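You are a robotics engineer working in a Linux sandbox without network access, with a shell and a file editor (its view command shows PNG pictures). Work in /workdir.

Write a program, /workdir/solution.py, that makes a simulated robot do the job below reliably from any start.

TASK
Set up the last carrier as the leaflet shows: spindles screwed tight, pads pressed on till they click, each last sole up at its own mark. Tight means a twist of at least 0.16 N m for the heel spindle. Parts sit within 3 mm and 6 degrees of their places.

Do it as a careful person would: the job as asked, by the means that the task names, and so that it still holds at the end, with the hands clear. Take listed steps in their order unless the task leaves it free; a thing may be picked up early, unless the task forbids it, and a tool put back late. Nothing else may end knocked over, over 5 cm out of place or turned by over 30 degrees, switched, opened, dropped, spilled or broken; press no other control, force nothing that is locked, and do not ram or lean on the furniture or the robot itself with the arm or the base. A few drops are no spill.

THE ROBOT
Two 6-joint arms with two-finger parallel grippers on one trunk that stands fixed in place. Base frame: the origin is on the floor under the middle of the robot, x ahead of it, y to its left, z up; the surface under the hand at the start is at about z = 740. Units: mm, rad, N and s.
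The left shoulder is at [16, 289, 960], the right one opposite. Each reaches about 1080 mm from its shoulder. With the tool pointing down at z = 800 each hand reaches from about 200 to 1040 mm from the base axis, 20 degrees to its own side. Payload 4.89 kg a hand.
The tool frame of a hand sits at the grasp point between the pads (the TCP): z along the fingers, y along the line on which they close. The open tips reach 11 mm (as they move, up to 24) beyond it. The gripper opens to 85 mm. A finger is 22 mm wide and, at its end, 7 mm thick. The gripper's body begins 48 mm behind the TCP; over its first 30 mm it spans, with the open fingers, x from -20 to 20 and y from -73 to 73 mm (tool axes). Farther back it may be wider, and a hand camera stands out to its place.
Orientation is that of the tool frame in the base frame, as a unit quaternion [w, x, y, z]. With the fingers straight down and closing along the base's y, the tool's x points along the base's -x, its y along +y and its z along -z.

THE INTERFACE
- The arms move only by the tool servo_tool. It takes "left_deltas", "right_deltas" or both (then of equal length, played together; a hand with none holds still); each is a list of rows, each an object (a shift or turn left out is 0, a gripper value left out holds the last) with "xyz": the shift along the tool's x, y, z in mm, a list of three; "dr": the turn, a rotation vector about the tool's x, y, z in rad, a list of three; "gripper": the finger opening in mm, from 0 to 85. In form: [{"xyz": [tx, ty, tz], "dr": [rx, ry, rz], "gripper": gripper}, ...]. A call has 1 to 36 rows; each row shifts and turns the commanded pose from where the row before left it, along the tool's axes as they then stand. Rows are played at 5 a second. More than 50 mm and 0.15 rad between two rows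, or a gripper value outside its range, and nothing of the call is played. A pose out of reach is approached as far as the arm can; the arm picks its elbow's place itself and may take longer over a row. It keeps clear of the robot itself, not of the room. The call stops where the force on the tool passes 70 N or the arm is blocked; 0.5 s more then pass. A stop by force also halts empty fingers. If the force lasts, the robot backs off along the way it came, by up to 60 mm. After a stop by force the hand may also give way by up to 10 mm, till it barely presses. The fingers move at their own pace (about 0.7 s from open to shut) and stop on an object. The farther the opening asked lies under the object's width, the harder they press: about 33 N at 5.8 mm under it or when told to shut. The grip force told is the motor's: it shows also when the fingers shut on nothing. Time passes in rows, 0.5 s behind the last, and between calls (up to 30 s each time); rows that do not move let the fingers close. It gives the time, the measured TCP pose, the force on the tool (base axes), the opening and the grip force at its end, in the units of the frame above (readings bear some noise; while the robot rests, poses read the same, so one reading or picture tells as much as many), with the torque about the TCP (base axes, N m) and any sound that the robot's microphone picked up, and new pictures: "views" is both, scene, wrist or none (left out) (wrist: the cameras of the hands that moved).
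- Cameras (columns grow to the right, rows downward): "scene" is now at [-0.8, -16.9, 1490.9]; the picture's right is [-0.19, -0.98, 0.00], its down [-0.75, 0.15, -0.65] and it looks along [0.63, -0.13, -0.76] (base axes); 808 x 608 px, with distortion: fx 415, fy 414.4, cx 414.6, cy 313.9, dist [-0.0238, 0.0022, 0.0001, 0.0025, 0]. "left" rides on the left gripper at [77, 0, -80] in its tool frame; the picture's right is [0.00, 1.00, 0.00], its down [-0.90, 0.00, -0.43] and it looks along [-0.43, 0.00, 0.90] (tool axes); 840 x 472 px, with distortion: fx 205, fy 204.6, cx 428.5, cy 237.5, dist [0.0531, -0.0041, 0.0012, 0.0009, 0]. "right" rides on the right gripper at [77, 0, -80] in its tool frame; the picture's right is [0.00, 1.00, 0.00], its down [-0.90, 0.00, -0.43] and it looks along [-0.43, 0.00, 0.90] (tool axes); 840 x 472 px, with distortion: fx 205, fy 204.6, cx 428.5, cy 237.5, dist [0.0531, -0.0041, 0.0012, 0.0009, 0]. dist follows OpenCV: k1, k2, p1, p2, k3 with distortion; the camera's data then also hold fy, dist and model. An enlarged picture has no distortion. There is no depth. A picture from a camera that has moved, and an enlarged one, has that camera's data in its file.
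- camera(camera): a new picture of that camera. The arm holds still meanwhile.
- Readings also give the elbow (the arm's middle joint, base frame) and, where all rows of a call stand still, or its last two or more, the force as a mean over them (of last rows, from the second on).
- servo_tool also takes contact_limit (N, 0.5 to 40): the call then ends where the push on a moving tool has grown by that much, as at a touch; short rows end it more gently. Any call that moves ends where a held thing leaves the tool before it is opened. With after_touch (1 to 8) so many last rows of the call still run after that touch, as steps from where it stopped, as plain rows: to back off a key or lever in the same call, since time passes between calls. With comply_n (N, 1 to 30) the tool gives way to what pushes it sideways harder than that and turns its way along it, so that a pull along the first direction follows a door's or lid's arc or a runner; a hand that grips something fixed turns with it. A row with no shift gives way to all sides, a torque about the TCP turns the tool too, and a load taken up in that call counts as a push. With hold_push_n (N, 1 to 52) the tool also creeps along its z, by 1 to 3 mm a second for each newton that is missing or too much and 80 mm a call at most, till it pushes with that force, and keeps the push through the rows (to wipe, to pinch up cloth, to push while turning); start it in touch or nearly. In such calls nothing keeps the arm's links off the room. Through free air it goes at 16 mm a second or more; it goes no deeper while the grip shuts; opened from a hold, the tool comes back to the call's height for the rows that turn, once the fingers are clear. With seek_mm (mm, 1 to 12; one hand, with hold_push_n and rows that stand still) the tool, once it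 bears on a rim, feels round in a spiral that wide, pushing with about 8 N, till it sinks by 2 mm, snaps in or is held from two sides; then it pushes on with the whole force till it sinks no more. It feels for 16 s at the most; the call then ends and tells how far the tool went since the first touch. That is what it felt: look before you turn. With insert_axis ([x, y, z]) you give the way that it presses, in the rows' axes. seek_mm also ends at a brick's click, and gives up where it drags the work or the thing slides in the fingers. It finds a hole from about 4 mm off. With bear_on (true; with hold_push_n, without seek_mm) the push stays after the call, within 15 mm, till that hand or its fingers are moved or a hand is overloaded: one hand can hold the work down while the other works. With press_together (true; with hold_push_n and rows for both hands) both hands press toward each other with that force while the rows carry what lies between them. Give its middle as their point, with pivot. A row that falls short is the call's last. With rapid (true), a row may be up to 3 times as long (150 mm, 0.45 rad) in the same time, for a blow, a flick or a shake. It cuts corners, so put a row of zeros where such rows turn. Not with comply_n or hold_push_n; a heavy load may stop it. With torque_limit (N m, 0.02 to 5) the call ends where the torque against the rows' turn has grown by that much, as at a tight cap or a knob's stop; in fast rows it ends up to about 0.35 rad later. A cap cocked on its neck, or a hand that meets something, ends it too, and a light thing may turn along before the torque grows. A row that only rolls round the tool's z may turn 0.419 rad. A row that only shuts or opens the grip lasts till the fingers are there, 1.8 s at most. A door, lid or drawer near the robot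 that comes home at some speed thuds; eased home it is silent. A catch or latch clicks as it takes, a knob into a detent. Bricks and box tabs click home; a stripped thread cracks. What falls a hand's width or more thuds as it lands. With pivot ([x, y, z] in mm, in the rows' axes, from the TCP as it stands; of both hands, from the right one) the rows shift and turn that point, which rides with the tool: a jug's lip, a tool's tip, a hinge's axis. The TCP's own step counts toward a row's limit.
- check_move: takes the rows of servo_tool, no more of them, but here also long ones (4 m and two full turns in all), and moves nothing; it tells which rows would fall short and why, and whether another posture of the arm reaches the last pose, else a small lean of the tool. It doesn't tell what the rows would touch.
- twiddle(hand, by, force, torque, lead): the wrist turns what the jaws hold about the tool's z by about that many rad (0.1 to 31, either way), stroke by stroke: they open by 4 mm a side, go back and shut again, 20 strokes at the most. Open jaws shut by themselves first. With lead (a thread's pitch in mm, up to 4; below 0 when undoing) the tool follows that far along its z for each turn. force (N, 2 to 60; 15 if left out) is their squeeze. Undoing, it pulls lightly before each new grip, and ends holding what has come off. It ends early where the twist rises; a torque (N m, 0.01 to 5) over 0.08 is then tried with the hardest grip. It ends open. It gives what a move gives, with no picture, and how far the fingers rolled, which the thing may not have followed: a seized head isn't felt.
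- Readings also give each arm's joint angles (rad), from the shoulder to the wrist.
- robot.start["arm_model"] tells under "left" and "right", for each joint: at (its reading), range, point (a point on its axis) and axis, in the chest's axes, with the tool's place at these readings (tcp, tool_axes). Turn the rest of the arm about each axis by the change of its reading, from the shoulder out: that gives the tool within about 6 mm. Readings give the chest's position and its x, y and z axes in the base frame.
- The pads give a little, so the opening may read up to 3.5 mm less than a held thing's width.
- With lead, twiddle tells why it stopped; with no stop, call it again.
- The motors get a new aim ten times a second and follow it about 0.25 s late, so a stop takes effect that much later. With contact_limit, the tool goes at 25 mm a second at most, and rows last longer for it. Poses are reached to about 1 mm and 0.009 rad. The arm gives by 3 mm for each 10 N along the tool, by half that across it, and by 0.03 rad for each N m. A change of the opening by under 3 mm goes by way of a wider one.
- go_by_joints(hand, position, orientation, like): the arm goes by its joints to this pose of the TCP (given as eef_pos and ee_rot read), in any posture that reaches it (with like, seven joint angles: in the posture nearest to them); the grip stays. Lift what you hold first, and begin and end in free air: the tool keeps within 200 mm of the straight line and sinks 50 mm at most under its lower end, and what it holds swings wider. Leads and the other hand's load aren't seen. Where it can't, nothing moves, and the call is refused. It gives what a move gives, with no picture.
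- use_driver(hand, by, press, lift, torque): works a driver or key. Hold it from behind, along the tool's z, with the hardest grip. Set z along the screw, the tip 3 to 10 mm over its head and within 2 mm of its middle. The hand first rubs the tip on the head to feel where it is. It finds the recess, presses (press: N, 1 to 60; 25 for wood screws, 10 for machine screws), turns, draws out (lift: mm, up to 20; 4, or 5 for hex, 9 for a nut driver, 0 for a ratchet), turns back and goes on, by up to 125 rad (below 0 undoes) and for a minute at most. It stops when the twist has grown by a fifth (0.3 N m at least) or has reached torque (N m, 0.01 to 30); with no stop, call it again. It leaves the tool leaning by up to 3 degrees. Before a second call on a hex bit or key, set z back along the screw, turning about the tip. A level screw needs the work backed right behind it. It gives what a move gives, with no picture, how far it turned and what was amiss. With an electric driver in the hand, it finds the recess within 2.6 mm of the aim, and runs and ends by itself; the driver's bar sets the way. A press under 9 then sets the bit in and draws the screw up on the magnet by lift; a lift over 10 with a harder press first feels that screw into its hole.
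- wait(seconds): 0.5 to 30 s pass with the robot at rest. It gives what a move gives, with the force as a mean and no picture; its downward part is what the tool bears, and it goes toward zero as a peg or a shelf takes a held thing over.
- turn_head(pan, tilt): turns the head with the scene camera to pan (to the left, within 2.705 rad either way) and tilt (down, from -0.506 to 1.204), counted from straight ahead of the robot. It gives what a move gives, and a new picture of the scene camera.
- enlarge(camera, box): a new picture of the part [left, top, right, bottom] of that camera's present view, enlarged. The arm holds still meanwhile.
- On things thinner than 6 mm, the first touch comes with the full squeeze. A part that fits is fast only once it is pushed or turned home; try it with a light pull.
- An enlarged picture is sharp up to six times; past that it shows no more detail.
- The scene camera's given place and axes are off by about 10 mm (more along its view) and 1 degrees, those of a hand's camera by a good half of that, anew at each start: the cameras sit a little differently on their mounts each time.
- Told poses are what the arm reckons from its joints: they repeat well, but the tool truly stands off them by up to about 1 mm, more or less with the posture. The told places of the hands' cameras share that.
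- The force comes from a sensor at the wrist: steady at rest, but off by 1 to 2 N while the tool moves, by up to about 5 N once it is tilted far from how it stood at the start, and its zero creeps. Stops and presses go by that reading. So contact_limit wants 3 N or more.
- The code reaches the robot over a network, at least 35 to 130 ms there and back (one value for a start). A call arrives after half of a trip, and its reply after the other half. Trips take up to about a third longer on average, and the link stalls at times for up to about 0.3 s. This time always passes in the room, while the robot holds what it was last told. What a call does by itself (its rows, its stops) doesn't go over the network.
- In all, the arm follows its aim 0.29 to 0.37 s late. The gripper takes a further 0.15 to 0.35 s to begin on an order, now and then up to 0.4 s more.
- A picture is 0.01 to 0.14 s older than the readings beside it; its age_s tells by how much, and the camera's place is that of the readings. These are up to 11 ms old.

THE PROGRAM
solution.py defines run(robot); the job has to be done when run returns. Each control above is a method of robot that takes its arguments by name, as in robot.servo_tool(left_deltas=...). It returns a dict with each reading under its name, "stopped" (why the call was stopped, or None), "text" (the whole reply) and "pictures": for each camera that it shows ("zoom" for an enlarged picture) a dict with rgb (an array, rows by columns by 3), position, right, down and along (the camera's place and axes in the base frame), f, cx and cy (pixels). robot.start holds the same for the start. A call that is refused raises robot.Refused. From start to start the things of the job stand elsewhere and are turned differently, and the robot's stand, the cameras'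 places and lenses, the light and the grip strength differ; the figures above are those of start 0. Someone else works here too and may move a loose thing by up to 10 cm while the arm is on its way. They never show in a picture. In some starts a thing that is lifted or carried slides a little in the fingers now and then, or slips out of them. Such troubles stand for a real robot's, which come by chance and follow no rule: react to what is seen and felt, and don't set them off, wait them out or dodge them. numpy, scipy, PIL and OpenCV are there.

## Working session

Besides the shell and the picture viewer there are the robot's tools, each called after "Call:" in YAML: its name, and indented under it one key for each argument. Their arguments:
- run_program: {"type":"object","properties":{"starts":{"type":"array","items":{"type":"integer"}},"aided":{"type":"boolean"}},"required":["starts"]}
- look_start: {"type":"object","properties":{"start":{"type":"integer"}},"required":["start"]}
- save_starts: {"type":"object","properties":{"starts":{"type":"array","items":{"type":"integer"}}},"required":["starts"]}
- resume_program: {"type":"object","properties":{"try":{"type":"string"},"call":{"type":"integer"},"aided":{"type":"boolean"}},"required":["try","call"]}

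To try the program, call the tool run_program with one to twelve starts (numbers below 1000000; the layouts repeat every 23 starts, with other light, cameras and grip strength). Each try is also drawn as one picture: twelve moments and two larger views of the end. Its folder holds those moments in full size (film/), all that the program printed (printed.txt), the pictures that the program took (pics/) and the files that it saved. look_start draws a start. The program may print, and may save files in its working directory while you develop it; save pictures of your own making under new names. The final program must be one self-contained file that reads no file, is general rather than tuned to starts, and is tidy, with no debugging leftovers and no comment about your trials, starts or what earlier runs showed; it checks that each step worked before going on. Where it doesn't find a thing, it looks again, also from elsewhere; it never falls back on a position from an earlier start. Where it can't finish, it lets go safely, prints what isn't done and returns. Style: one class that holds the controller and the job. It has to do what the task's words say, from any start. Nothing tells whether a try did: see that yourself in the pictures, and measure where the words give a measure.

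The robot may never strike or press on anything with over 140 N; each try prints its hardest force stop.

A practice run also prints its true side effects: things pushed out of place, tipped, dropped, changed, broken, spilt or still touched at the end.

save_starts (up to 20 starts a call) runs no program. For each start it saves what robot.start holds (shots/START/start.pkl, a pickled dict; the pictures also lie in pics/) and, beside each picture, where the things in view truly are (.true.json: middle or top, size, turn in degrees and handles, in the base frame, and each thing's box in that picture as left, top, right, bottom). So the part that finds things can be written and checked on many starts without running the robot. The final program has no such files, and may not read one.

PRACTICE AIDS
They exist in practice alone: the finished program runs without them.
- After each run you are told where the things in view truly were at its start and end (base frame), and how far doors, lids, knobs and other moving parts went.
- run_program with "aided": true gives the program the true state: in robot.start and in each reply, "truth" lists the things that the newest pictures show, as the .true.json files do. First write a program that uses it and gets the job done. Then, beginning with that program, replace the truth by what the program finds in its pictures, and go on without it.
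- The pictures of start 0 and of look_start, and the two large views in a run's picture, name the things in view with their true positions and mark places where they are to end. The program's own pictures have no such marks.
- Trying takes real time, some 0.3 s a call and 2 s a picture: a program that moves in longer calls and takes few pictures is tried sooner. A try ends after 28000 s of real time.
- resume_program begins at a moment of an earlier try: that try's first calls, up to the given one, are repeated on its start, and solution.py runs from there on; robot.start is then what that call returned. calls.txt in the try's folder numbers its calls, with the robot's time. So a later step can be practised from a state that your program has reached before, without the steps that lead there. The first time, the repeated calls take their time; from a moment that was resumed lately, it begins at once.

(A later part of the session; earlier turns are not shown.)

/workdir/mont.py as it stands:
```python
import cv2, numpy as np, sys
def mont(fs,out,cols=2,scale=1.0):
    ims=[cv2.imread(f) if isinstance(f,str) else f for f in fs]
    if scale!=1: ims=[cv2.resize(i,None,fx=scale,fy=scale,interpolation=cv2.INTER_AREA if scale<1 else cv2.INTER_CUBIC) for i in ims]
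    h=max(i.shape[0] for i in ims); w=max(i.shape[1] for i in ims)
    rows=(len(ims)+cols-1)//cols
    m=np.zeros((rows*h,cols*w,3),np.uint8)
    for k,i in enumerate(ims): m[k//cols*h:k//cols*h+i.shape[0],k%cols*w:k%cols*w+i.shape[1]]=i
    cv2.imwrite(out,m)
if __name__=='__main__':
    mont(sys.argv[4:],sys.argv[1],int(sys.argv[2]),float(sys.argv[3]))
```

```bash
cd /workdir; cat src/p4_survey.py; cat dev/wrap.py dev/d2.py dev/u.py
```

```text
    # ---------------------------------------------------------------- finding the parts

    def view_from_above(self, point, distance, span, turn=0.):
        """Takes a free hand's camera over the point, the picture's long side at that turn."""
        options = []
        for hand, lean, yaw in itertools.product(HANDS, LEANS[::2] + LEANS[3::4], AROUND[::2]):
            T = downward([0, 0, 0], yaw, lean)
            T = shifted(T, point - apply(T @ self.mount[hand], np.array([0, -0.33, 0.94]) * distance))
            if self.load[hand] is None and self.headroom(T, hand_boxes(85)) > 120:
                cost = abs(lean) + 0.4 * abs(np.cos(yaw - turn)) + 0.15 * self.parked(hand) + self.strain(hand, T)
                options.append((cost, hand, T))
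        cost, hand, T = min(options, key=lambda option: option[0])
        if cost == np.inf:
            raise RuntimeError('no camera gets over that place')
        self.park(OTHER[hand])
        self.travel(hand, T, grip=85)
        return self.look(hand, point, span)

    def bench_views(self):
        """Pairs of views that cover the bench, then further ones from other places."""
        for spots, turn in ((((-345, -50), (-120, -140), (120, -140), (345, -50)), 0),
                            (((-380, 20), (-300, -150), (0, -60), (300, -150), (380, 20)), 0.8),
                            (((-420, -80), (-170, 40), (0, -180), (170, 40), (420, -80)), -0.8)):
            yield [self.view_from_above(np.array([x, y, 0.]), 390, 660, turn) for x, y in spots]

    def settle(self, part, views, reach=4.):
        """Fits a part that rests on the bench, starting from its present pose."""
        if part.kind == 'last':
            return self.fit(part, views, [15, 15, 0.3, 0.01, 0.01, 0.2], 4 * reach)
        if part.kind != 'pad':
            upright = part.pose[2, 2] > 0.9
            slack = [5, 5, 0.05, 0.001, 0.001, 0.1 if part.kind == 'tag' or not upright else 0.001]
            return self.fit(part, views, slack, reach)
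        spot = apply(part.pose, part.middle) * [1, 1, 0] + (MAT + part.middle[2]) * UP
        best = None
        for tilt in [np.zeros(3)] + [0.5 * level(angle) for angle in AROUND[::4]]:
            leaning = tilt.any()
            part.pose = pose(rot(tilt), spot - 3 * leaning * UP) @ pose(p=-part.middle)
            slack = [5, 5, 0.3, 0.15, 0.15, 0.001] if leaning else [5, 5, 0.05, 0.001, 0.001, 0.001]
            quality = self.fit(part, views, slack, reach) - 0.06 * leaning
            if best is None or quality > best[0]:
                best = quality, part.pose
            if best[0] > 0.9:
                break
        part.pose = best[1]
        return best[0]

    def explained(self, part, view):
        """Whether a known part covers the middle of this one in the view."""
        middle = apply(part.pose, part.middle)
        near = 7 * view.f / np.linalg.norm(middle - view.pose[:3, 3])
        return any(np.linalg.norm(project(view, apply(other.pose, other.edges.at)) - project(view, middle),
                                  axis=1).min() < near
                   for other in self.parts if not any(other is load for load in self.load.values()))

    def rests(self, part, fallen):
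        """The ways in which a part may stand or lie."""
        if part.kind == 'last':
            return [lying((0, 0), yaw, side) for yaw in AROUND for side in (1, -1)]
        if fallen and part.kind != 'pad':
            height = MAT + part.width / 2
            return [pose(rot(yaw * UP) @ rot(np.pi / 2 * EX), height * UP) for yaw in AROUND]
        turns = AROUND[:12] - np.pi / 2 if part.kind == 'tag' else [0.]
        return [pose(rot(yaw * UP), part.stored * UP) for yaw in turns]

    def discover(self, kind, colour, count, views, fallen=False):
        """Adds parts of that kind from the views, the clearest first, till so many are known."""
        def known():
            return [part for part in self.parts if part.kind == kind and colour in (None, part.colour)]

        sightings = []
        model = new_part(kind, np.eye(4), colour, 'R')
        for view in views if len(known()) < count else ():
            tried = []
            for T in self.scan(model, view, self.rests(model, fallen), 8. if kind == 'last' else 2.):
                part = Record(**{**vars(model), 'pose': T})
                middle = apply(T, part.middle)
                if len(tried) < 12 and all(np.linalg.norm(middle - other) > part.middle[2] + 8 for other in tried):
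                    tried.append(middle)
                    if not self.explained(part, view):
                        sightings.append((self.settle(part, [view]), part, view))
        for quality, part, view in sorted(sightings, key=lambda sighting: -sighting[0]):
            if (len(known()) < count and quality > (0.6 if part.colour else 0.72)
                    and self.has_colour(part, view) and not self.explained(part, view)):
                self.parts.append(part)
        return len(known()) == count

    def read_feet(self, views):
        """Reads which last is for which foot and which mark names which; tells whether all was legible."""
        lasts = [part for part in self.parts if part.kind == 'last']
        flank = grid((-60, 0), (-15, 48), 0.5)[..., [0, 2, 1]]
        letters = [self.ink(views, apply(last.pose, flank + 18 * np.sign(last.pose[2, 1]) * EY)) for last in lasts]
        marks = []
        for x in COLUMNS:
            label = grid((x - 22, MARK_ROW - 11), (x + 22, MARK_ROW + 11), 2)
            colours = np.concatenate([sample(view.rgb, project(view, label)) for view in views])
            marks.append(Record(colour=max(LAST_SCALE, key=lambda colour: tint(colours, colour).sum()), column=x,
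                                ink=self.ink(views, grid((x + 1, MARK_ROW - 12), (x + 23, MARK_ROW + 12), 0.5))))
        if None in letters + [mark.ink for mark in marks]:
            return False
        for last, letter in zip(lasts, letters):
            last.ink = letter
        for colour, things in itertools.product(LAST_SCALE, (lasts, marks)):
            pair = sorted((thing for thing in things if thing.colour == colour), key=lambda thing: thing.ink)
            if len(pair) != 2:
                return False
            pair[0].foot, pair[1].foot = 'LR'
        for last in lasts:
            vars(last).update(vars(new_part('last', last.pose, last.colour, last.foot)))
            self.settle(last, views, 1.5)
        self.marks = marks
        return True

    def survey(self, views):
        """Finds all parts, and notes the racks that they stand in."""
        wanted = [('last', 'yellow', 2), ('last', 'blue', 2), ('pad', None, 4), ('tag', None, 1),
                  ('spindle', None, 4), ('post', None, 4)]
        for fresh in self.bench_views():
            views = views + fresh
            if all([self.discover(*what, fresh) for what in wanted]) and self.read_feet(views):
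                break
        for kind in ('spindle', 'post'):
            feet = [part.pose[:3, 3] * [1, 1, 0] for part in self.parts if part.kind == kind]
            if len(feet) > 1:
                a, b = max(itertools.combinations(feet, 2), key=lambda ends: np.linalg.norm(ends[1] - ends[0]))
                rack = block(np.linalg.norm(b - a) / 2 + 20, 18, MAT, RACK_TOP)
                self.fixtures.append(apply(pose(rot(heading(b - a) * UP), (a + b) / 2), rack))
        self.fixtures += [apply(part.pose, block(28, 12, MAT - HOLDER_TOP, 0))
                          for part in self.parts if part.kind == 'tag']

    def search(self, part):
        """Looks for a part that is no longer where it was, near that place first."""
        self.parts = [other for other in self.parts if other is not part]
        colour = part.colour if part.kind == 'last' else None
        count = 1 + sum(other.kind == part.kind and colour in (None, other.colour) for other in self.parts)
        spot = np.r_[np.clip(part.pose[:2, 3], BENCH[0] + 100, BENCH[1] - 100), 0]
        near = ([self.view_from_above(spot, 330, 560, turn)] for turn in (0, 1.2))
        for views in itertools.chain(near, self.bench_views()):
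            if any(self.discover(part.kind, colour, count, views, fallen) for fallen in (False, True)):
                part.pose = self.parts.pop().pose
                self.parts.append(part)
                return
        raise RuntimeError(f'a {part.kind} was not found again')


import pickle, time, traceback
np.set_printoptions(precision=2, suppress=True, linewidth=170)
class Dev(LastCarrierJob):
    count = 0
    def log(self, *a):
        with open('log.txt', 'a') as f: print(f"{self.state['clock']:7.1f}", *a, file=f)
    def call(self, control, **kw):
        r = super().call(control, **kw); Dev.count += 1
        if r.get('truth'): self.truth = r['truth']
        if control == 'servo_tool':
            h = 'left' if 'left_deltas' in kw else 'right'; T = self.tcp(h)
            extra = [l[:90] for l in r['text'].split('\n') if not l.startswith(('left_', 'right_', 'chest', 'head', 'clock', 'truth'))]
            import sys; who = [f.name for f in traceback.extract_stack()[:-1] if f.name not in ('servo', 'call')][-3:]
            self.log(Dev.count, '/'.join(who), h[0], len(kw[h + '_deltas']), {k: v for k, v in kw.items() if 'deltas' not in k} or '', T[:3, 3], 'F', (np.array(r.get(h + '_mean force', r[h + '_contact_force'])) @ self.frame[h][:3, :3]).round(1), 'Mz', r[h + '_moment'][2], 'w', r[h + '_opening'], r[h + '_gripper_force'], *extra)
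        return r
    def look(self, camera, point=None, span=None):
        v = super().look(camera, point, span); who = '/'.join([f.name for f in traceback.extract_stack()[:-1]][-2:])
        d = {k: x for k, x in vars(v).items() if k != 'rgb'}; d['raw'] = cv2.imencode('.jpg', v.raw, [1, 97])[1]; d.update(who=who, point=point, gains=self.gains[camera], truth=getattr(self, 'truth', None), frame=self.frame[camera])
        pickle.dump(d, open(f'view_{Dev.count:04d}.pkl', 'wb')); self.log(Dev.count, 'look', camera, who); v.n = Dev.count
        return v
    def fit(self, part, views, slack, reach=6., axes=None):
        T0 = part.pose; q = super().fit(part, views, slack, reach, axes); who = [f.name for f in traceback.extract_stack()[:-1]]
        if 'discover' not in who:
            self.log('  fit', who[-1], part.kind, f'{q:.2f}', part.pose[:3, 3], 'moved', apply(part.pose, part.middle) - apply(T0, part.middle), rotvec(part.pose @ inv(T0)))
            self.fits.append((getattr(views[0], 'n', 0), who[-1], part.kind, part.colour, getattr(part, 'foot', None), part.pose, q)); pickle.dump(self.fits, open('fits.pkl', 'wb'))
        return q
    fits = []
    def save(self, name):
        d = {k: v for k, v in vars(self).items() if k not in ('robot', 'state')}
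        pickle.dump((Dev.count, d), open(f'state_{name}.pkl', 'wb')); self.log('SAVED', name, 'at call', Dev.count); print('saved', name, Dev.count, 't', self.state['clock'])
    def restore(self, path):
        Dev.count, d = pickle.load(open(path, 'rb')); vars(self).update(d)
def run(robot):
    j = Dev(robot); t = time.time()
    j.find_plate(); views = j.calibrate('left') + j.calibrate('right')
    print([j.frame[h][:3, 3] for h in HANDS]); j.survey(views)
    for p in j.parts: j.log(p.kind, p.colour, getattr(p, 'foot', ''), p.pose[:3, 3], p.pose[:3, 2])
    print(len(j.parts), [(m.colour, m.foot, round(m.ink, 2)) for m in j.marks]); j.save('survey')
    for name, step, args in [('s', j.set_spindle, (x,)) for x in (-156, 52)] + [('p', j.set_post, (x,)) for x in (-156, 52)] + [('d', j.set_pad, (x,)) for x in (-156, 52)] + [('t', j.set_tag, ())]:
        try: step(*args); j.save(name + str(args))
        except RuntimeError as e:
            print(name, args, 'FAILED', e); j.log('FAILED', e)
            for h in HANDS:
                if j.load[h]: j.let_go(h)
                j.rise(h, 40)
    print('wall', time.time() - t)
import sys, glob, pickle; sys.path[:0]=['/workdir']
from job import *
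from mont import mont
np.set_printoptions(precision=2, suppress=True, linewidth=170)
def bgr(a): return np.ascontiguousarray(np.clip(a,0,255).astype(np.uint8)[...,::-1])
def fake(n=2):
    class R: start=pickle.load(open(f'/workdir/shots/{n}/start.pkl','rb'))
    return LastCarrierJob(R)
def views(run,who=''):
    out=[]
    for f in sorted(glob.glob(f'/workdir/runs/{run}/view_*.pkl')):
        v=Record(**pickle.load(open(f,'rb')))
        if who not in v.who: continue
        v.raw=cv2.imdecode(v.raw,1); v.rgb=cv2.GaussianBlur(v.raw.astype(np.float32),(0,0),0.7)*v.gains; v.n=int(f[-8:-4]); v.run=run; out.append(screens(v))
    return out
def state(run,name):
    j=fake(int(run.split('start')[1])%23 if int(run.split('start')[1])%23<12 else 2); vars(j).update(pickle.load(open(f'/workdir/runs/{run}/state_{name}.pkl','rb'))[1])
    return j
def dots(im,uv,c=(0,0,255),r=1):
    for u in np.reshape(uv,(-1,2)):
        if np.abs(u).max()<5000: cv2.circle(im,(int(round(u[0]*8)),int(round(u[1]*8))),r*8,c,1,cv2.LINE_AA,3)
    return im
def truthT(v,name):
    return [(t,apply(inv(v.frame),t['centre'])) for t in v.truth if name in t['name']]
def screens(v):
    v.screens=[(inv(v.pose)@inv(v.frame)@T,hand_boxes(o)) for T,o in v.hands.values()]; return v
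def draw(im,j,part,v,c=(0,255,0),s=1):
    e=j.contour(part,part.pose,v); ok=j.in_sight(v,e.at)
    for p in project(v,e.at[ok])*s+(s-1)/2: cv2.circle(im,(int(round(p[0])),int(round(p[1]))),0,c,-1)
    return im
def crop(j,part,v,size=240,half=None):
    uv=project(v,apply(part.pose,part.rings.reshape(-1,3))); c=(uv.min(0)+uv.max(0))/2; h=half or np.ptp(uv,axis=0).max()*0.65+5; s=size/2/h
    M=np.array([[s,0,size/2-s*c[0]],[0,s,size/2-s*c[1]]]); im=cv2.warpAffine(bgr(v.rgb*(150/max(np.percentile(v.rgb,80),40))),M,(size,size),flags=cv2.INTER_CUBIC)
    e=j.contour(part,part.pose,v); ok=j.in_sight(v,e.at)
    for p in project(v,e.at[ok])@M[:,:2].T+M[:,2]: cv2.circle(im,(int(round(p[0])),int(round(p[1]))),0,(0,255,0),-1)
    return im
def label(im,t): cv2.putText(im,t,(3,12),0,0.42,(255,255,255),1); return im
STANDS={0:(760,-146,-134),1:(797,-33,-135),2:(690,-68,-135),3:(832,-68,-135),5:(797,-104,-135),7:(486,490,-90),9:(726,-104,-135)}
def put(j,h,T):
    B=j.frame[h]@T; x,y,z,w=Rotation.from_matrix(B[:3,:3]).as_quat(); j.state[h+'_eef_pos']=B[:3,3]; j.state[h+'_ee_rot']=[w,x,y,z]
def bench(n,pads=((-206,-204),(-121,-204),(199,-157),(130,-177))):
    j=fake(); x,y,a=STANDS[n] if n in STANDS else n; j.frame={k:pose(rot(np.radians(a)*UP),[x,y,761]) for k in j.frame}; j.plate=np.eye(4)
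    for h in HANDS: put(j,h,j.parking_pose(h))
    for x in (260,320,380,440): j.parts+=[new_part('spindle',pose(p=[-x,-182,8])),new_part('post',pose(p=[x,-182,8]))]
    j.parts+=[new_part('pad',pose(p=[*p,-12])) for p in pads]+[new_part('tag',pose(p=[0,-182.5,2]))]
    for c,f,x in (('blue','L',-410),('yellow','L',-280),('blue','R',280),('yellow','R',410)): j.parts.append(new_part('last',lying((x,4.5),np.radians(98 if f=='R' else 82),1 if f=='R' else -1),c,f))
    j.fixtures=[block(110,18,-12,8)+[s*350,-182,0] for s in (1,-1)]+[block(28,12,-12,2)+[0,-182,0]]
    return j
def desc(T): return f'tilt {np.arccos(-T[2,2].clip(-1,1)):.2f} yaw {np.degrees(heading(-T[:3,0])):.0f}'
```

```bash
cd /workdir; cat src/p5_parts.py src/p9_end.py
```

```text
    # ---------------------------------------------------------------- picking and setting small parts

    def crowding(self, poses, opening, points):
        """A cost for little room around the hand at these poses; infinite where it would touch."""
        room = self.clearance(poses, hand_boxes(opening), points)
        return np.inf if room < 1.5 else 0.04 * max(0, 9 - room)

    def holds(self, hand, part):
        """The ways to grip a small part where it is, as (cost, lean, tool pose), the best first."""
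        height, ahead = part.pinch
        points, options = self.obstacles(part), []
        for lean, yaw in itertools.product(LEANS, AROUND[::12] if part.kind == 'tag' else AROUND):
            T = part.pose @ downward(height * UP, yaw, lean) @ pose(p=-ahead * UP)
            floor = min(self.headroom(T, hand_boxes(width)) for width in (part.width, part.opening))
            T = shifted(T, max(0, 2.5 - floor) * UP)
            x, _, z = apply(inv(T) @ part.pose, height * UP)
            tilt, askew = np.arccos(np.clip(-T[2, 2], -1, 1)), abs(T[2, 1])
            if tilt < 1.05 and askew < 0.14 and abs(x) < 8 and z < 22:
                cost = tilt + 2 * askew + self.strain(hand, T, shifted(T, (part.stub + 25) * UP))
                if cost < np.inf:
                    cost += self.crowding([shifted(T, rise * UP) for rise in (0, 20, 40, 60)], part.opening, points)
                if cost < np.inf:
                    options.append((cost, lean, T))
        return sorted(options, key=lambda option: option[0])

    def setting(self, hand, part, in_hand, seat):
        """The best (cost, pose of the part) for setting a part that is held like this on its seat."""
        points, best = self.obstacles(part), (np.inf, None)
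        for spin in [0.] if part.kind == 'tag' else AROUND:
            goal = seat @ pose(rot(spin * UP))
            T = goal @ inv(in_hand)
            cost = np.arccos(np.clip(-T[2, 2], -1, 1)) + self.strain(hand, T, shifted(T, (part.depth + 20) * UP))
            if cost < best[0]:
                cost += self.crowding([shifted(T, rise * UP) for rise in (0, 20, 40)], part.opening, points)
            if cost < best[0] and part.kind == 'spindle':
                cost += 0.3 * max(0, 5.4 - self.stroke(hand, shifted(T, part.depth * UP), seat, 1, points))
            if cost < best[0]:
                best = cost, goal
        return best

    def plan(self, part, seat, hands=HANDS):
        """The (cost, hand, tool pose) of the best grip with which the part gets to its seat."""
        best = (np.inf, None, None)
        for hand in hands:
            leans = set()
            for cost, lean, T in self.holds(hand, part):
                cost += 0.2 * self.parked(hand)
                if lean not in leans and cost < best[0]:
                    leans.add(lean)
                    cost += self.setting(hand, part, inv(T) @ part.pose, seat)[0]
                    best = min(best, (cost, hand, T), key=lambda option: option[0])
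        return best

    def pick(self, part, choose):
        """Looks at a part from over its grip, grips it and lifts it; choose(hands) plans the grip."""
        hands = HANDS
        for _ in range(5):
            cost, hand, T = choose(hands)
            if cost == np.inf:
                raise RuntimeError(f'no way to grip the {part.kind}')
            self.park(OTHER[hand])
            hover = self.raised(hand, T, max(T[2, 3] + 60, 120))
            self.travel(hand, T if hover is None else hover, grip=part.opening)
            before, middle = part.pose, apply(part.pose, part.middle)
            view = self.look(hand, middle, 3.2 * np.ptp(part.rings, axis=(0, 1)).max() + 50)
            if self.settle(part, [view]) < 0.55 or not self.has_colour(part, view):
                part.pose, hands = before, HANDS
                self.search(part)
                continue
            shift = apply(part.pose, part.middle) - middle
            if part.kind == 'pad' and part.pose[:3, 2] @ before[:3, 2] < 0.98:
                continue
            T = shifted(T, shift) if part.kind == 'pad' else part.pose @ inv(before) @ T
            self.move(hand, shifted(T, min(self.tcp(hand)[2, 3] - T[2, 3], 60) * UP), shifted(T, 30 * UP), step=25)
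            if self.feel(hand, T, 7, step=4):
                self.rise(hand, 60)
                self.search(part)
                continue
            self.move(hand, T)
            part.in_hand = inv(self.tcp(hand)) @ part.pose
            if self.take(hand, part):
                return hand
            self.fingers(hand, part.opening)
            self.rise(hand, 60)
        raise RuntimeError(f'the {part.kind} could not be picked up')

    def take(self, hand, part):
        """Shuts the fingers on the part and lifts it out; tells whether it came along."""
        if not self.gripping(hand, part, self.fingers(hand, max(0, part.width - 12))):
            return False
        part.source = part.pose
        if part.kind != 'last':
            middle = apply(part.in_hand, part.pinch[0] * UP)
            axis = part.in_hand[:3, 1 if part.kind == 'tag' else 2]
            square = np.cross(axis, EY) * np.sign(axis[1]) if part.kind == 'tag' else axis[1] * np.cross(EY, axis)
            part.in_hand = pose(rot(square), middle * [1, 0, 1]) @ pose(p=-middle) @ part.in_hand
        self.load[hand] = part
        self.rise(hand, part.stub + 25, step=8)
        return True

    def gripping(self, hand, part, opening):
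        low, high = (50, 78) if part.kind == 'last' else (max(part.width - 4, 2), part.width + 3)
        return low < opening < high

    def check_hold(self, hand, views):
        """Makes sure that the hand still holds its part, and measures how."""
        part, tool = self.load[hand], self.tcp(hand)
        part.pose = start = tool @ part.in_hand
        if not self.gripping(hand, part, self.opening(hand)):
            self.load[hand] = None
            raise RuntimeError(f'the {part.kind} slipped out of the fingers')
        axes = tool @ pose(p=12 * UP)
        best = self.fit(part, views, [0.4, 0.2, 0.2, 0.003, 0.02, 0.003], 2.5, axes) + 0.08, part.pose
        if best[0] < 0.8:
            for x, z, turn in itertools.product((0, -5, 5), (0, 6, 12), (0, -0.25, 0.25)):
                part.pose = axes @ twist([x, 0, z, 0, turn, 0]) @ inv(axes) @ start
                quality = self.fit(part, views, [3, 0.2, 3, 0.003, 0.15, 0.003], 5, axes)
                best = max(best, (quality, part.pose), key=lambda option: option[0])
        part.pose = best[1] if best[0] > 0.55 else start
        part.in_hand = inv(tool) @ part.pose

    def line_up(self, hand, target, height):
        """Brings the held part just over the target; gives the tool's pose with the part seated."""
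        part = self.load[hand]
        for _ in range(3):
            cost, goal = self.setting(hand, part, part.in_hand, shifted(target.pose, height * UP))
            if cost == np.inf:
                raise RuntimeError(f'the {part.kind} cannot be set in as it is held')
            T = goal @ inv(part.in_hand)
            back = -50 * np.clip(0.4 + T[2, 0], 0, 1) * level(heading(T[:3, 0]))
            hovers = [shifted(T, (part.depth + rise) * UP + share * back)
                      for rise in (35, 20) for share in (1, 0.5, 0)]
            self.travel(hand, next(hover for hover in hovers if self.reachable(hand, hover)))
            before, expected = part.in_hand, target.pose
            view = self.look(hand, (goal[:3, 3] + 2 * apply(self.tcp(hand), 10 * UP)) / 3, 220)
            self.check_hold(hand, [view])
            slack = [3, 3, 0.01, 0.001, 0.001, 0.01 if target.kind == 'slot' else 0.001]
            if self.fit(target, [view], slack, 4) < 0.5:
                target.pose = expected
            T = shifted(goal, (target.pose - expected)[:3, 3]) @ inv(part.in_hand)
            if np.linalg.norm(rotvec(inv(before) @ part.in_hand)) < 0.12 and self.reachable(hand, T, margin=0):
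                self.move(hand, shifted(T, (part.depth + 16) * UP), step=25)
                self.move(hand, shifted(T, (part.depth + 4) * UP), step=6)
                return T
        raise RuntimeError(f'the {part.kind} does not stay put in the fingers')

    def pecks(self, T):
        """Poses around T at which to try an opening, the likeliest first."""
        ahead = level(heading(T[:3, 0]))
        aside = np.cross(UP, ahead)
        for a, b in ((0, 0), (1, 0), (-1, 0), (0, 1), (0, -1), (2, 0), (-2, 0), (1.2, 1), (-1.2, -1), (1.2, -1),
                     (-1.2, 1), (3, 0), (-3, 0), (0, 2), (0, -2)):
            yield shifted(T, 1.3 * (a * ahead + b * aside))

    def insert(self, hand, T, force, enough):
        """Lowers the held part till it is in by enough mm, trying the places around where it stands on the rim."""
        part = self.load[hand]
        for spot in self.pecks(T):
            self.move(hand, shifted(spot, (part.depth + 3) * UP), step=4)
            self.feel(hand, shifted(spot, -3 * UP), force, step=2)
            if self.tcp(hand)[2, 3] - T[2, 3] < part.depth - enough:
                return
            self.move(hand, shifted(self.tcp(hand), 3 * UP))
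        raise RuntimeError(f'the {part.kind} does not go in')

    def let_go(self, hand):
        part = self.load[hand]
        part.pose, self.load[hand] = self.tcp(hand) @ part.in_hand, None
        self.fingers(hand, part.opening)

    def confirm(self, hand, part, seat):
        """Backs away from a part that was set, and looks whether it sits on its seat."""
        self.rise(hand, 65)
        part.pose = seat
        view = self.look(hand, apply(seat, part.middle), 200)
        quality = self.fit(part, [view], [2, 2, 0.05, 0.001, 0.001, 0.01], 3)
        if quality < 0.55 or np.linalg.norm((part.pose - seat)[:3, 3]) > 3:
            part.pose = seat
            raise RuntimeError(f'the {part.kind} is not seen on its seat')
        part.placed = True

    def fetch(self, kind, seat):
        """Picks up the free part of that kind that suits the seat; the hardest to reach goes first."""
        free = [part for part in self.parts if part.kind == kind and not part.placed]
        costs = [self.plan(part, seat)[0] for part in free]
        if min(costs, default=np.inf) == np.inf:
            raise RuntimeError(f'no {kind} can be brought there')
        part = free[int(np.argmin(costs))]
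        return self.pick(part, lambda hands: self.plan(part, seat, hands)), part

    # ---------------------------------------------------------------- spindles

    def stroke(self, hand, T, seat, sense, points):
        """How far the tool can go round the seat's axis from T, clockwise for sense 1."""
        boxes = hand_boxes(KINDS['spindle'].opening)
        for angle in np.arange(0, 6.2, 0.15):
            turned = seat @ pose(rot(-sense * (angle + 0.15) * UP)) @ inv(seat) @ T
            if not self.reachable(hand, turned, margin=0.04) or self.clearance([turned], boxes, points) < 3:
                return angle
        return angle

    def turning_rows(self, hand, seat, angle, feed):
        """Rows that take the tool clockwise round the seat's axis and down by feed mm a turn."""
        T = self.tcp(hand)
        upright = T[2, 2] < -0.9995
        count = int(np.ceil(abs(angle) / (0.41 if upright else 0.14)))
        step = angle / count
        if upright:
            return [{'dr': [0, 0, step], 'xyz': [0, 0, feed * step / 2 / np.pi]}] * count
        screw = pose(rot(-step * UP), -feed * step / 2 / np.pi * UP)
        return self.rows((T, seat @ screw @ inv(seat) @ T), 50, 0.15) * count

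    def lifting_force(self, hand):
        return self.call('servo_tool', **{hand + '_deltas': [STILL] * 3})[hand + '_contact_force'][2]

    def engage(self, hand, T):
        """Starts the held spindle's thread, which shows in that it then resists a light pull."""
        part = self.load[hand]
        points = self.obstacles()
        for spot in self.pecks(T):
            over = shifted(spot, (part.depth + 3) * UP)
            self.move(hand, over, step=4)
            free = self.lifting_force(hand)
            if not self.feel(hand, shifted(spot, 4 * UP), 4, step=1.5):
                raise RuntimeError('the spindle does not meet the plate')
            seat = pose(p=apply(self.tcp(hand) @ part.in_hand, [0, 0, 0]) * [1, 1, 0])
            angle = self.stroke(hand, self.tcp(hand), seat, 1, points)
            press = {'xyz': (-1.2 * UP @ self.tcp(hand)[:3, :3]).tolist()}
            self.servo(hand, [press] + self.turning_rows(hand, seat, angle, 0.8 * PITCH))
            low = self.tcp(hand)
            self.servo(hand, [{'xyz': (1.2 * UP @ low[:3, :3]).tolist()}] * 3)
            if self.lifting_force(hand) < free - 3:
                self.servo(hand, [{'xyz': (-2.4 * UP @ low[:3, :3]).tolist()}, STILL])
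                return
            self.move(hand, shifted(low, 6 * UP))
            self.servo(hand, self.turning_rows(hand, seat, -angle, 0) + [STILL])
        raise RuntimeError('the thread does not catch')

    def screw_home(self, hand, part, seat):
        """Runs a started spindle down, stroke by stroke, and tightens it."""
        points, (height, ahead) = self.obstacles(part), part.pinch
        options = []
        for lean, yaw in itertools.product(LEANS[:7], AROUND):
            T = downward(apply(part.pose, height * UP) * UP + seat[:3, 3], yaw, lean) @ pose(p=-ahead * UP)
            if self.reachable(hand, T, shifted(T, 10 * UP), margin=0.04) and not (options and options[-1][0] > 5.5):
                options.append((self.stroke(hand, T, seat, 1, points) - abs(lean), T))
                options.sort(key=lambda option: option[0])
        if not options or options[-1][0] < 1:
            raise RuntimeError('no room to turn the spindle')
        start = options[-1][1]
        angle, top = self.stroke(hand, start, seat, 1, points), start[2, 3]
        if abs(start[2, 2] - self.tcp(hand)[2, 2]) > 0.002 or start[2, 2] > -0.9995:
            self.rise(hand, 25)
            self.travel(hand, shifted(start, 10 * UP))
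        else:
            self.wind_back(hand, seat, start)
        self.move(hand, start, step=5)
        for _ in range(int(55 / angle) + 1):
            self.fingers(hand, part.width - 3.5)
            tight = self.servo(hand, self.turning_rows(hand, seat, angle, PITCH), torque_limit=0.1)['stopped']
            sunk = top - self.tcp(hand)[2, 3]
            self.fingers(hand, part.width + 9)
            start = shifted(start, (max(top - sunk, top - part.depth) - start[2, 3]) * UP)
            self.wind_back(hand, seat, start)
            self.move(hand, start, step=5)
            if (tight and sunk > 5 or sunk > part.depth - 1.5) and self.tighten(hand, part, seat):
                return
        raise RuntimeError('the spindle does not get tight')

    def wind_back(self, hand, seat, start):
        angle = (heading(start[:3, 1]) - heading(self.tcp(hand)[:3, 1]) + 0.2) % (2 * np.pi) - 0.2
        if angle > 0.05:
            self.servo(hand, self.turning_rows(hand, seat, -angle, 0))

    def tighten(self, hand, part, seat):
        """Twists with the hardest grip, step by step; tells whether the twist came up."""
        zero = np.mean([self.servo(hand, [STILL])[hand + '_moment'][2] for _ in range(3)])
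        start = self.tcp(hand)
        self.fingers(hand, part.width - 12)
        twists = [0.]
        while len(twists) < 22 and np.mean(twists[-2:]) < 0.27:
            rows = self.turning_rows(hand, seat, 0.02 if max(twists) > 0.1 else 0.04, PITCH)
            twists.append(self.servo(hand, rows + [STILL])[hand + '_moment'][2] - zero)
            if len(twists) > 8 and max(twists) < 0.1:
                break
        self.fingers(hand, part.width + 9)
        if np.mean(sorted(twists)[-3:]) > 0.21 or np.mean(twists[-2:]) >= 0.27:
            return True
        self.move(hand, start)
        return False

    def set_spindle(self, column):
        hole = new_part('hole', pose(p=[column, SPINDLE_ROW, 0]))
        hand, part = self.fetch('spindle', hole.pose)
        self.engage(hand, self.line_up(hand, hole, 0))
        self.let_go(hand)
        seat = pose(p=(hole.pose[:3, 3] + part.pose[:3, 3]) * [0.5, 0.5, 0])
        self.screw_home(hand, part, seat)
        self.confirm(hand, part, seat)

    # ---------------------------------------------------------------- posts, pads and the tag

    def set_post(self, column):
        hole = new_part('hole', pose(p=[column, POST_ROW, 0]))
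        hand, part = self.fetch('post', hole.pose)
        self.insert(hand, self.line_up(hand, hole, 0), 9, 8)
        self.let_go(hand)
        self.confirm(hand, part, hole.pose)

    def standing(self, kind, x, y):
        for part in self.parts:
            if part.kind == kind and part.placed and np.linalg.norm(part.pose[:2, 3] - [x, y]) < 20:
                return part
        raise RuntimeError(f'its {kind} is missing')

    def set_pad(self, column):
        post = self.standing('post', column, POST_ROW)
        shoulder = post.profile[1][1]
        hand, part = self.fetch('pad', shifted(post.pose, shoulder * UP))
        T = self.line_up(hand, post, shoulder)
        self.sounds = ''
        self.insert(hand, T, 14, 2.5)
        self.let_go(hand)
        part.pose = shifted(post.pose, shoulder * UP)
        self.press_pad(hand, part)
        self.confirm(hand, part, part.pose)

    def press_pad(self, hand, pad):
        """Presses a pad home with the finger tips, till it clicks."""
        tips = corners(hand_boxes(6)[[0, 4]])
        T = self.tcp(hand)
        lowest = apply(T, tips)
        lowest = lowest[lowest[:, 2] < lowest[:, 2].min() + 1.5].mean(0)
        T = shifted(T, apply(pad.pose, pad.profile[-1][1] * UP) - lowest)
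        self.rise(hand, T[2, 3] + 16 - self.tcp(hand)[2, 3])
        self.move(hand, shifted(T, 16 * UP), grip=6)
        self.move(hand, shifted(T, 9 * UP))
        for _ in range(3):
            self.feel(hand, shifted(T, -18 * UP), 40, step=2)
            if 'click' in self.sounds:
                self.move(hand, shifted(T, 10 * UP))
                self.fingers(hand, 60)
                return
        raise RuntimeError('the pad did not click')

    def set_tag(self):
        slot = new_part('slot', pose(p=SLOT))
        hand, part = self.fetch('tag', shifted(slot.pose, SLOT_TOP * UP))
        self.insert(hand, self.line_up(hand, slot, SLOT_TOP), 6, 9)
        self.let_go(hand)
        self.confirm(hand, part, shifted(slot.pose, SLOT_TOP * UP))

def run(robot):
    LastCarrierJob(robot).work()
```

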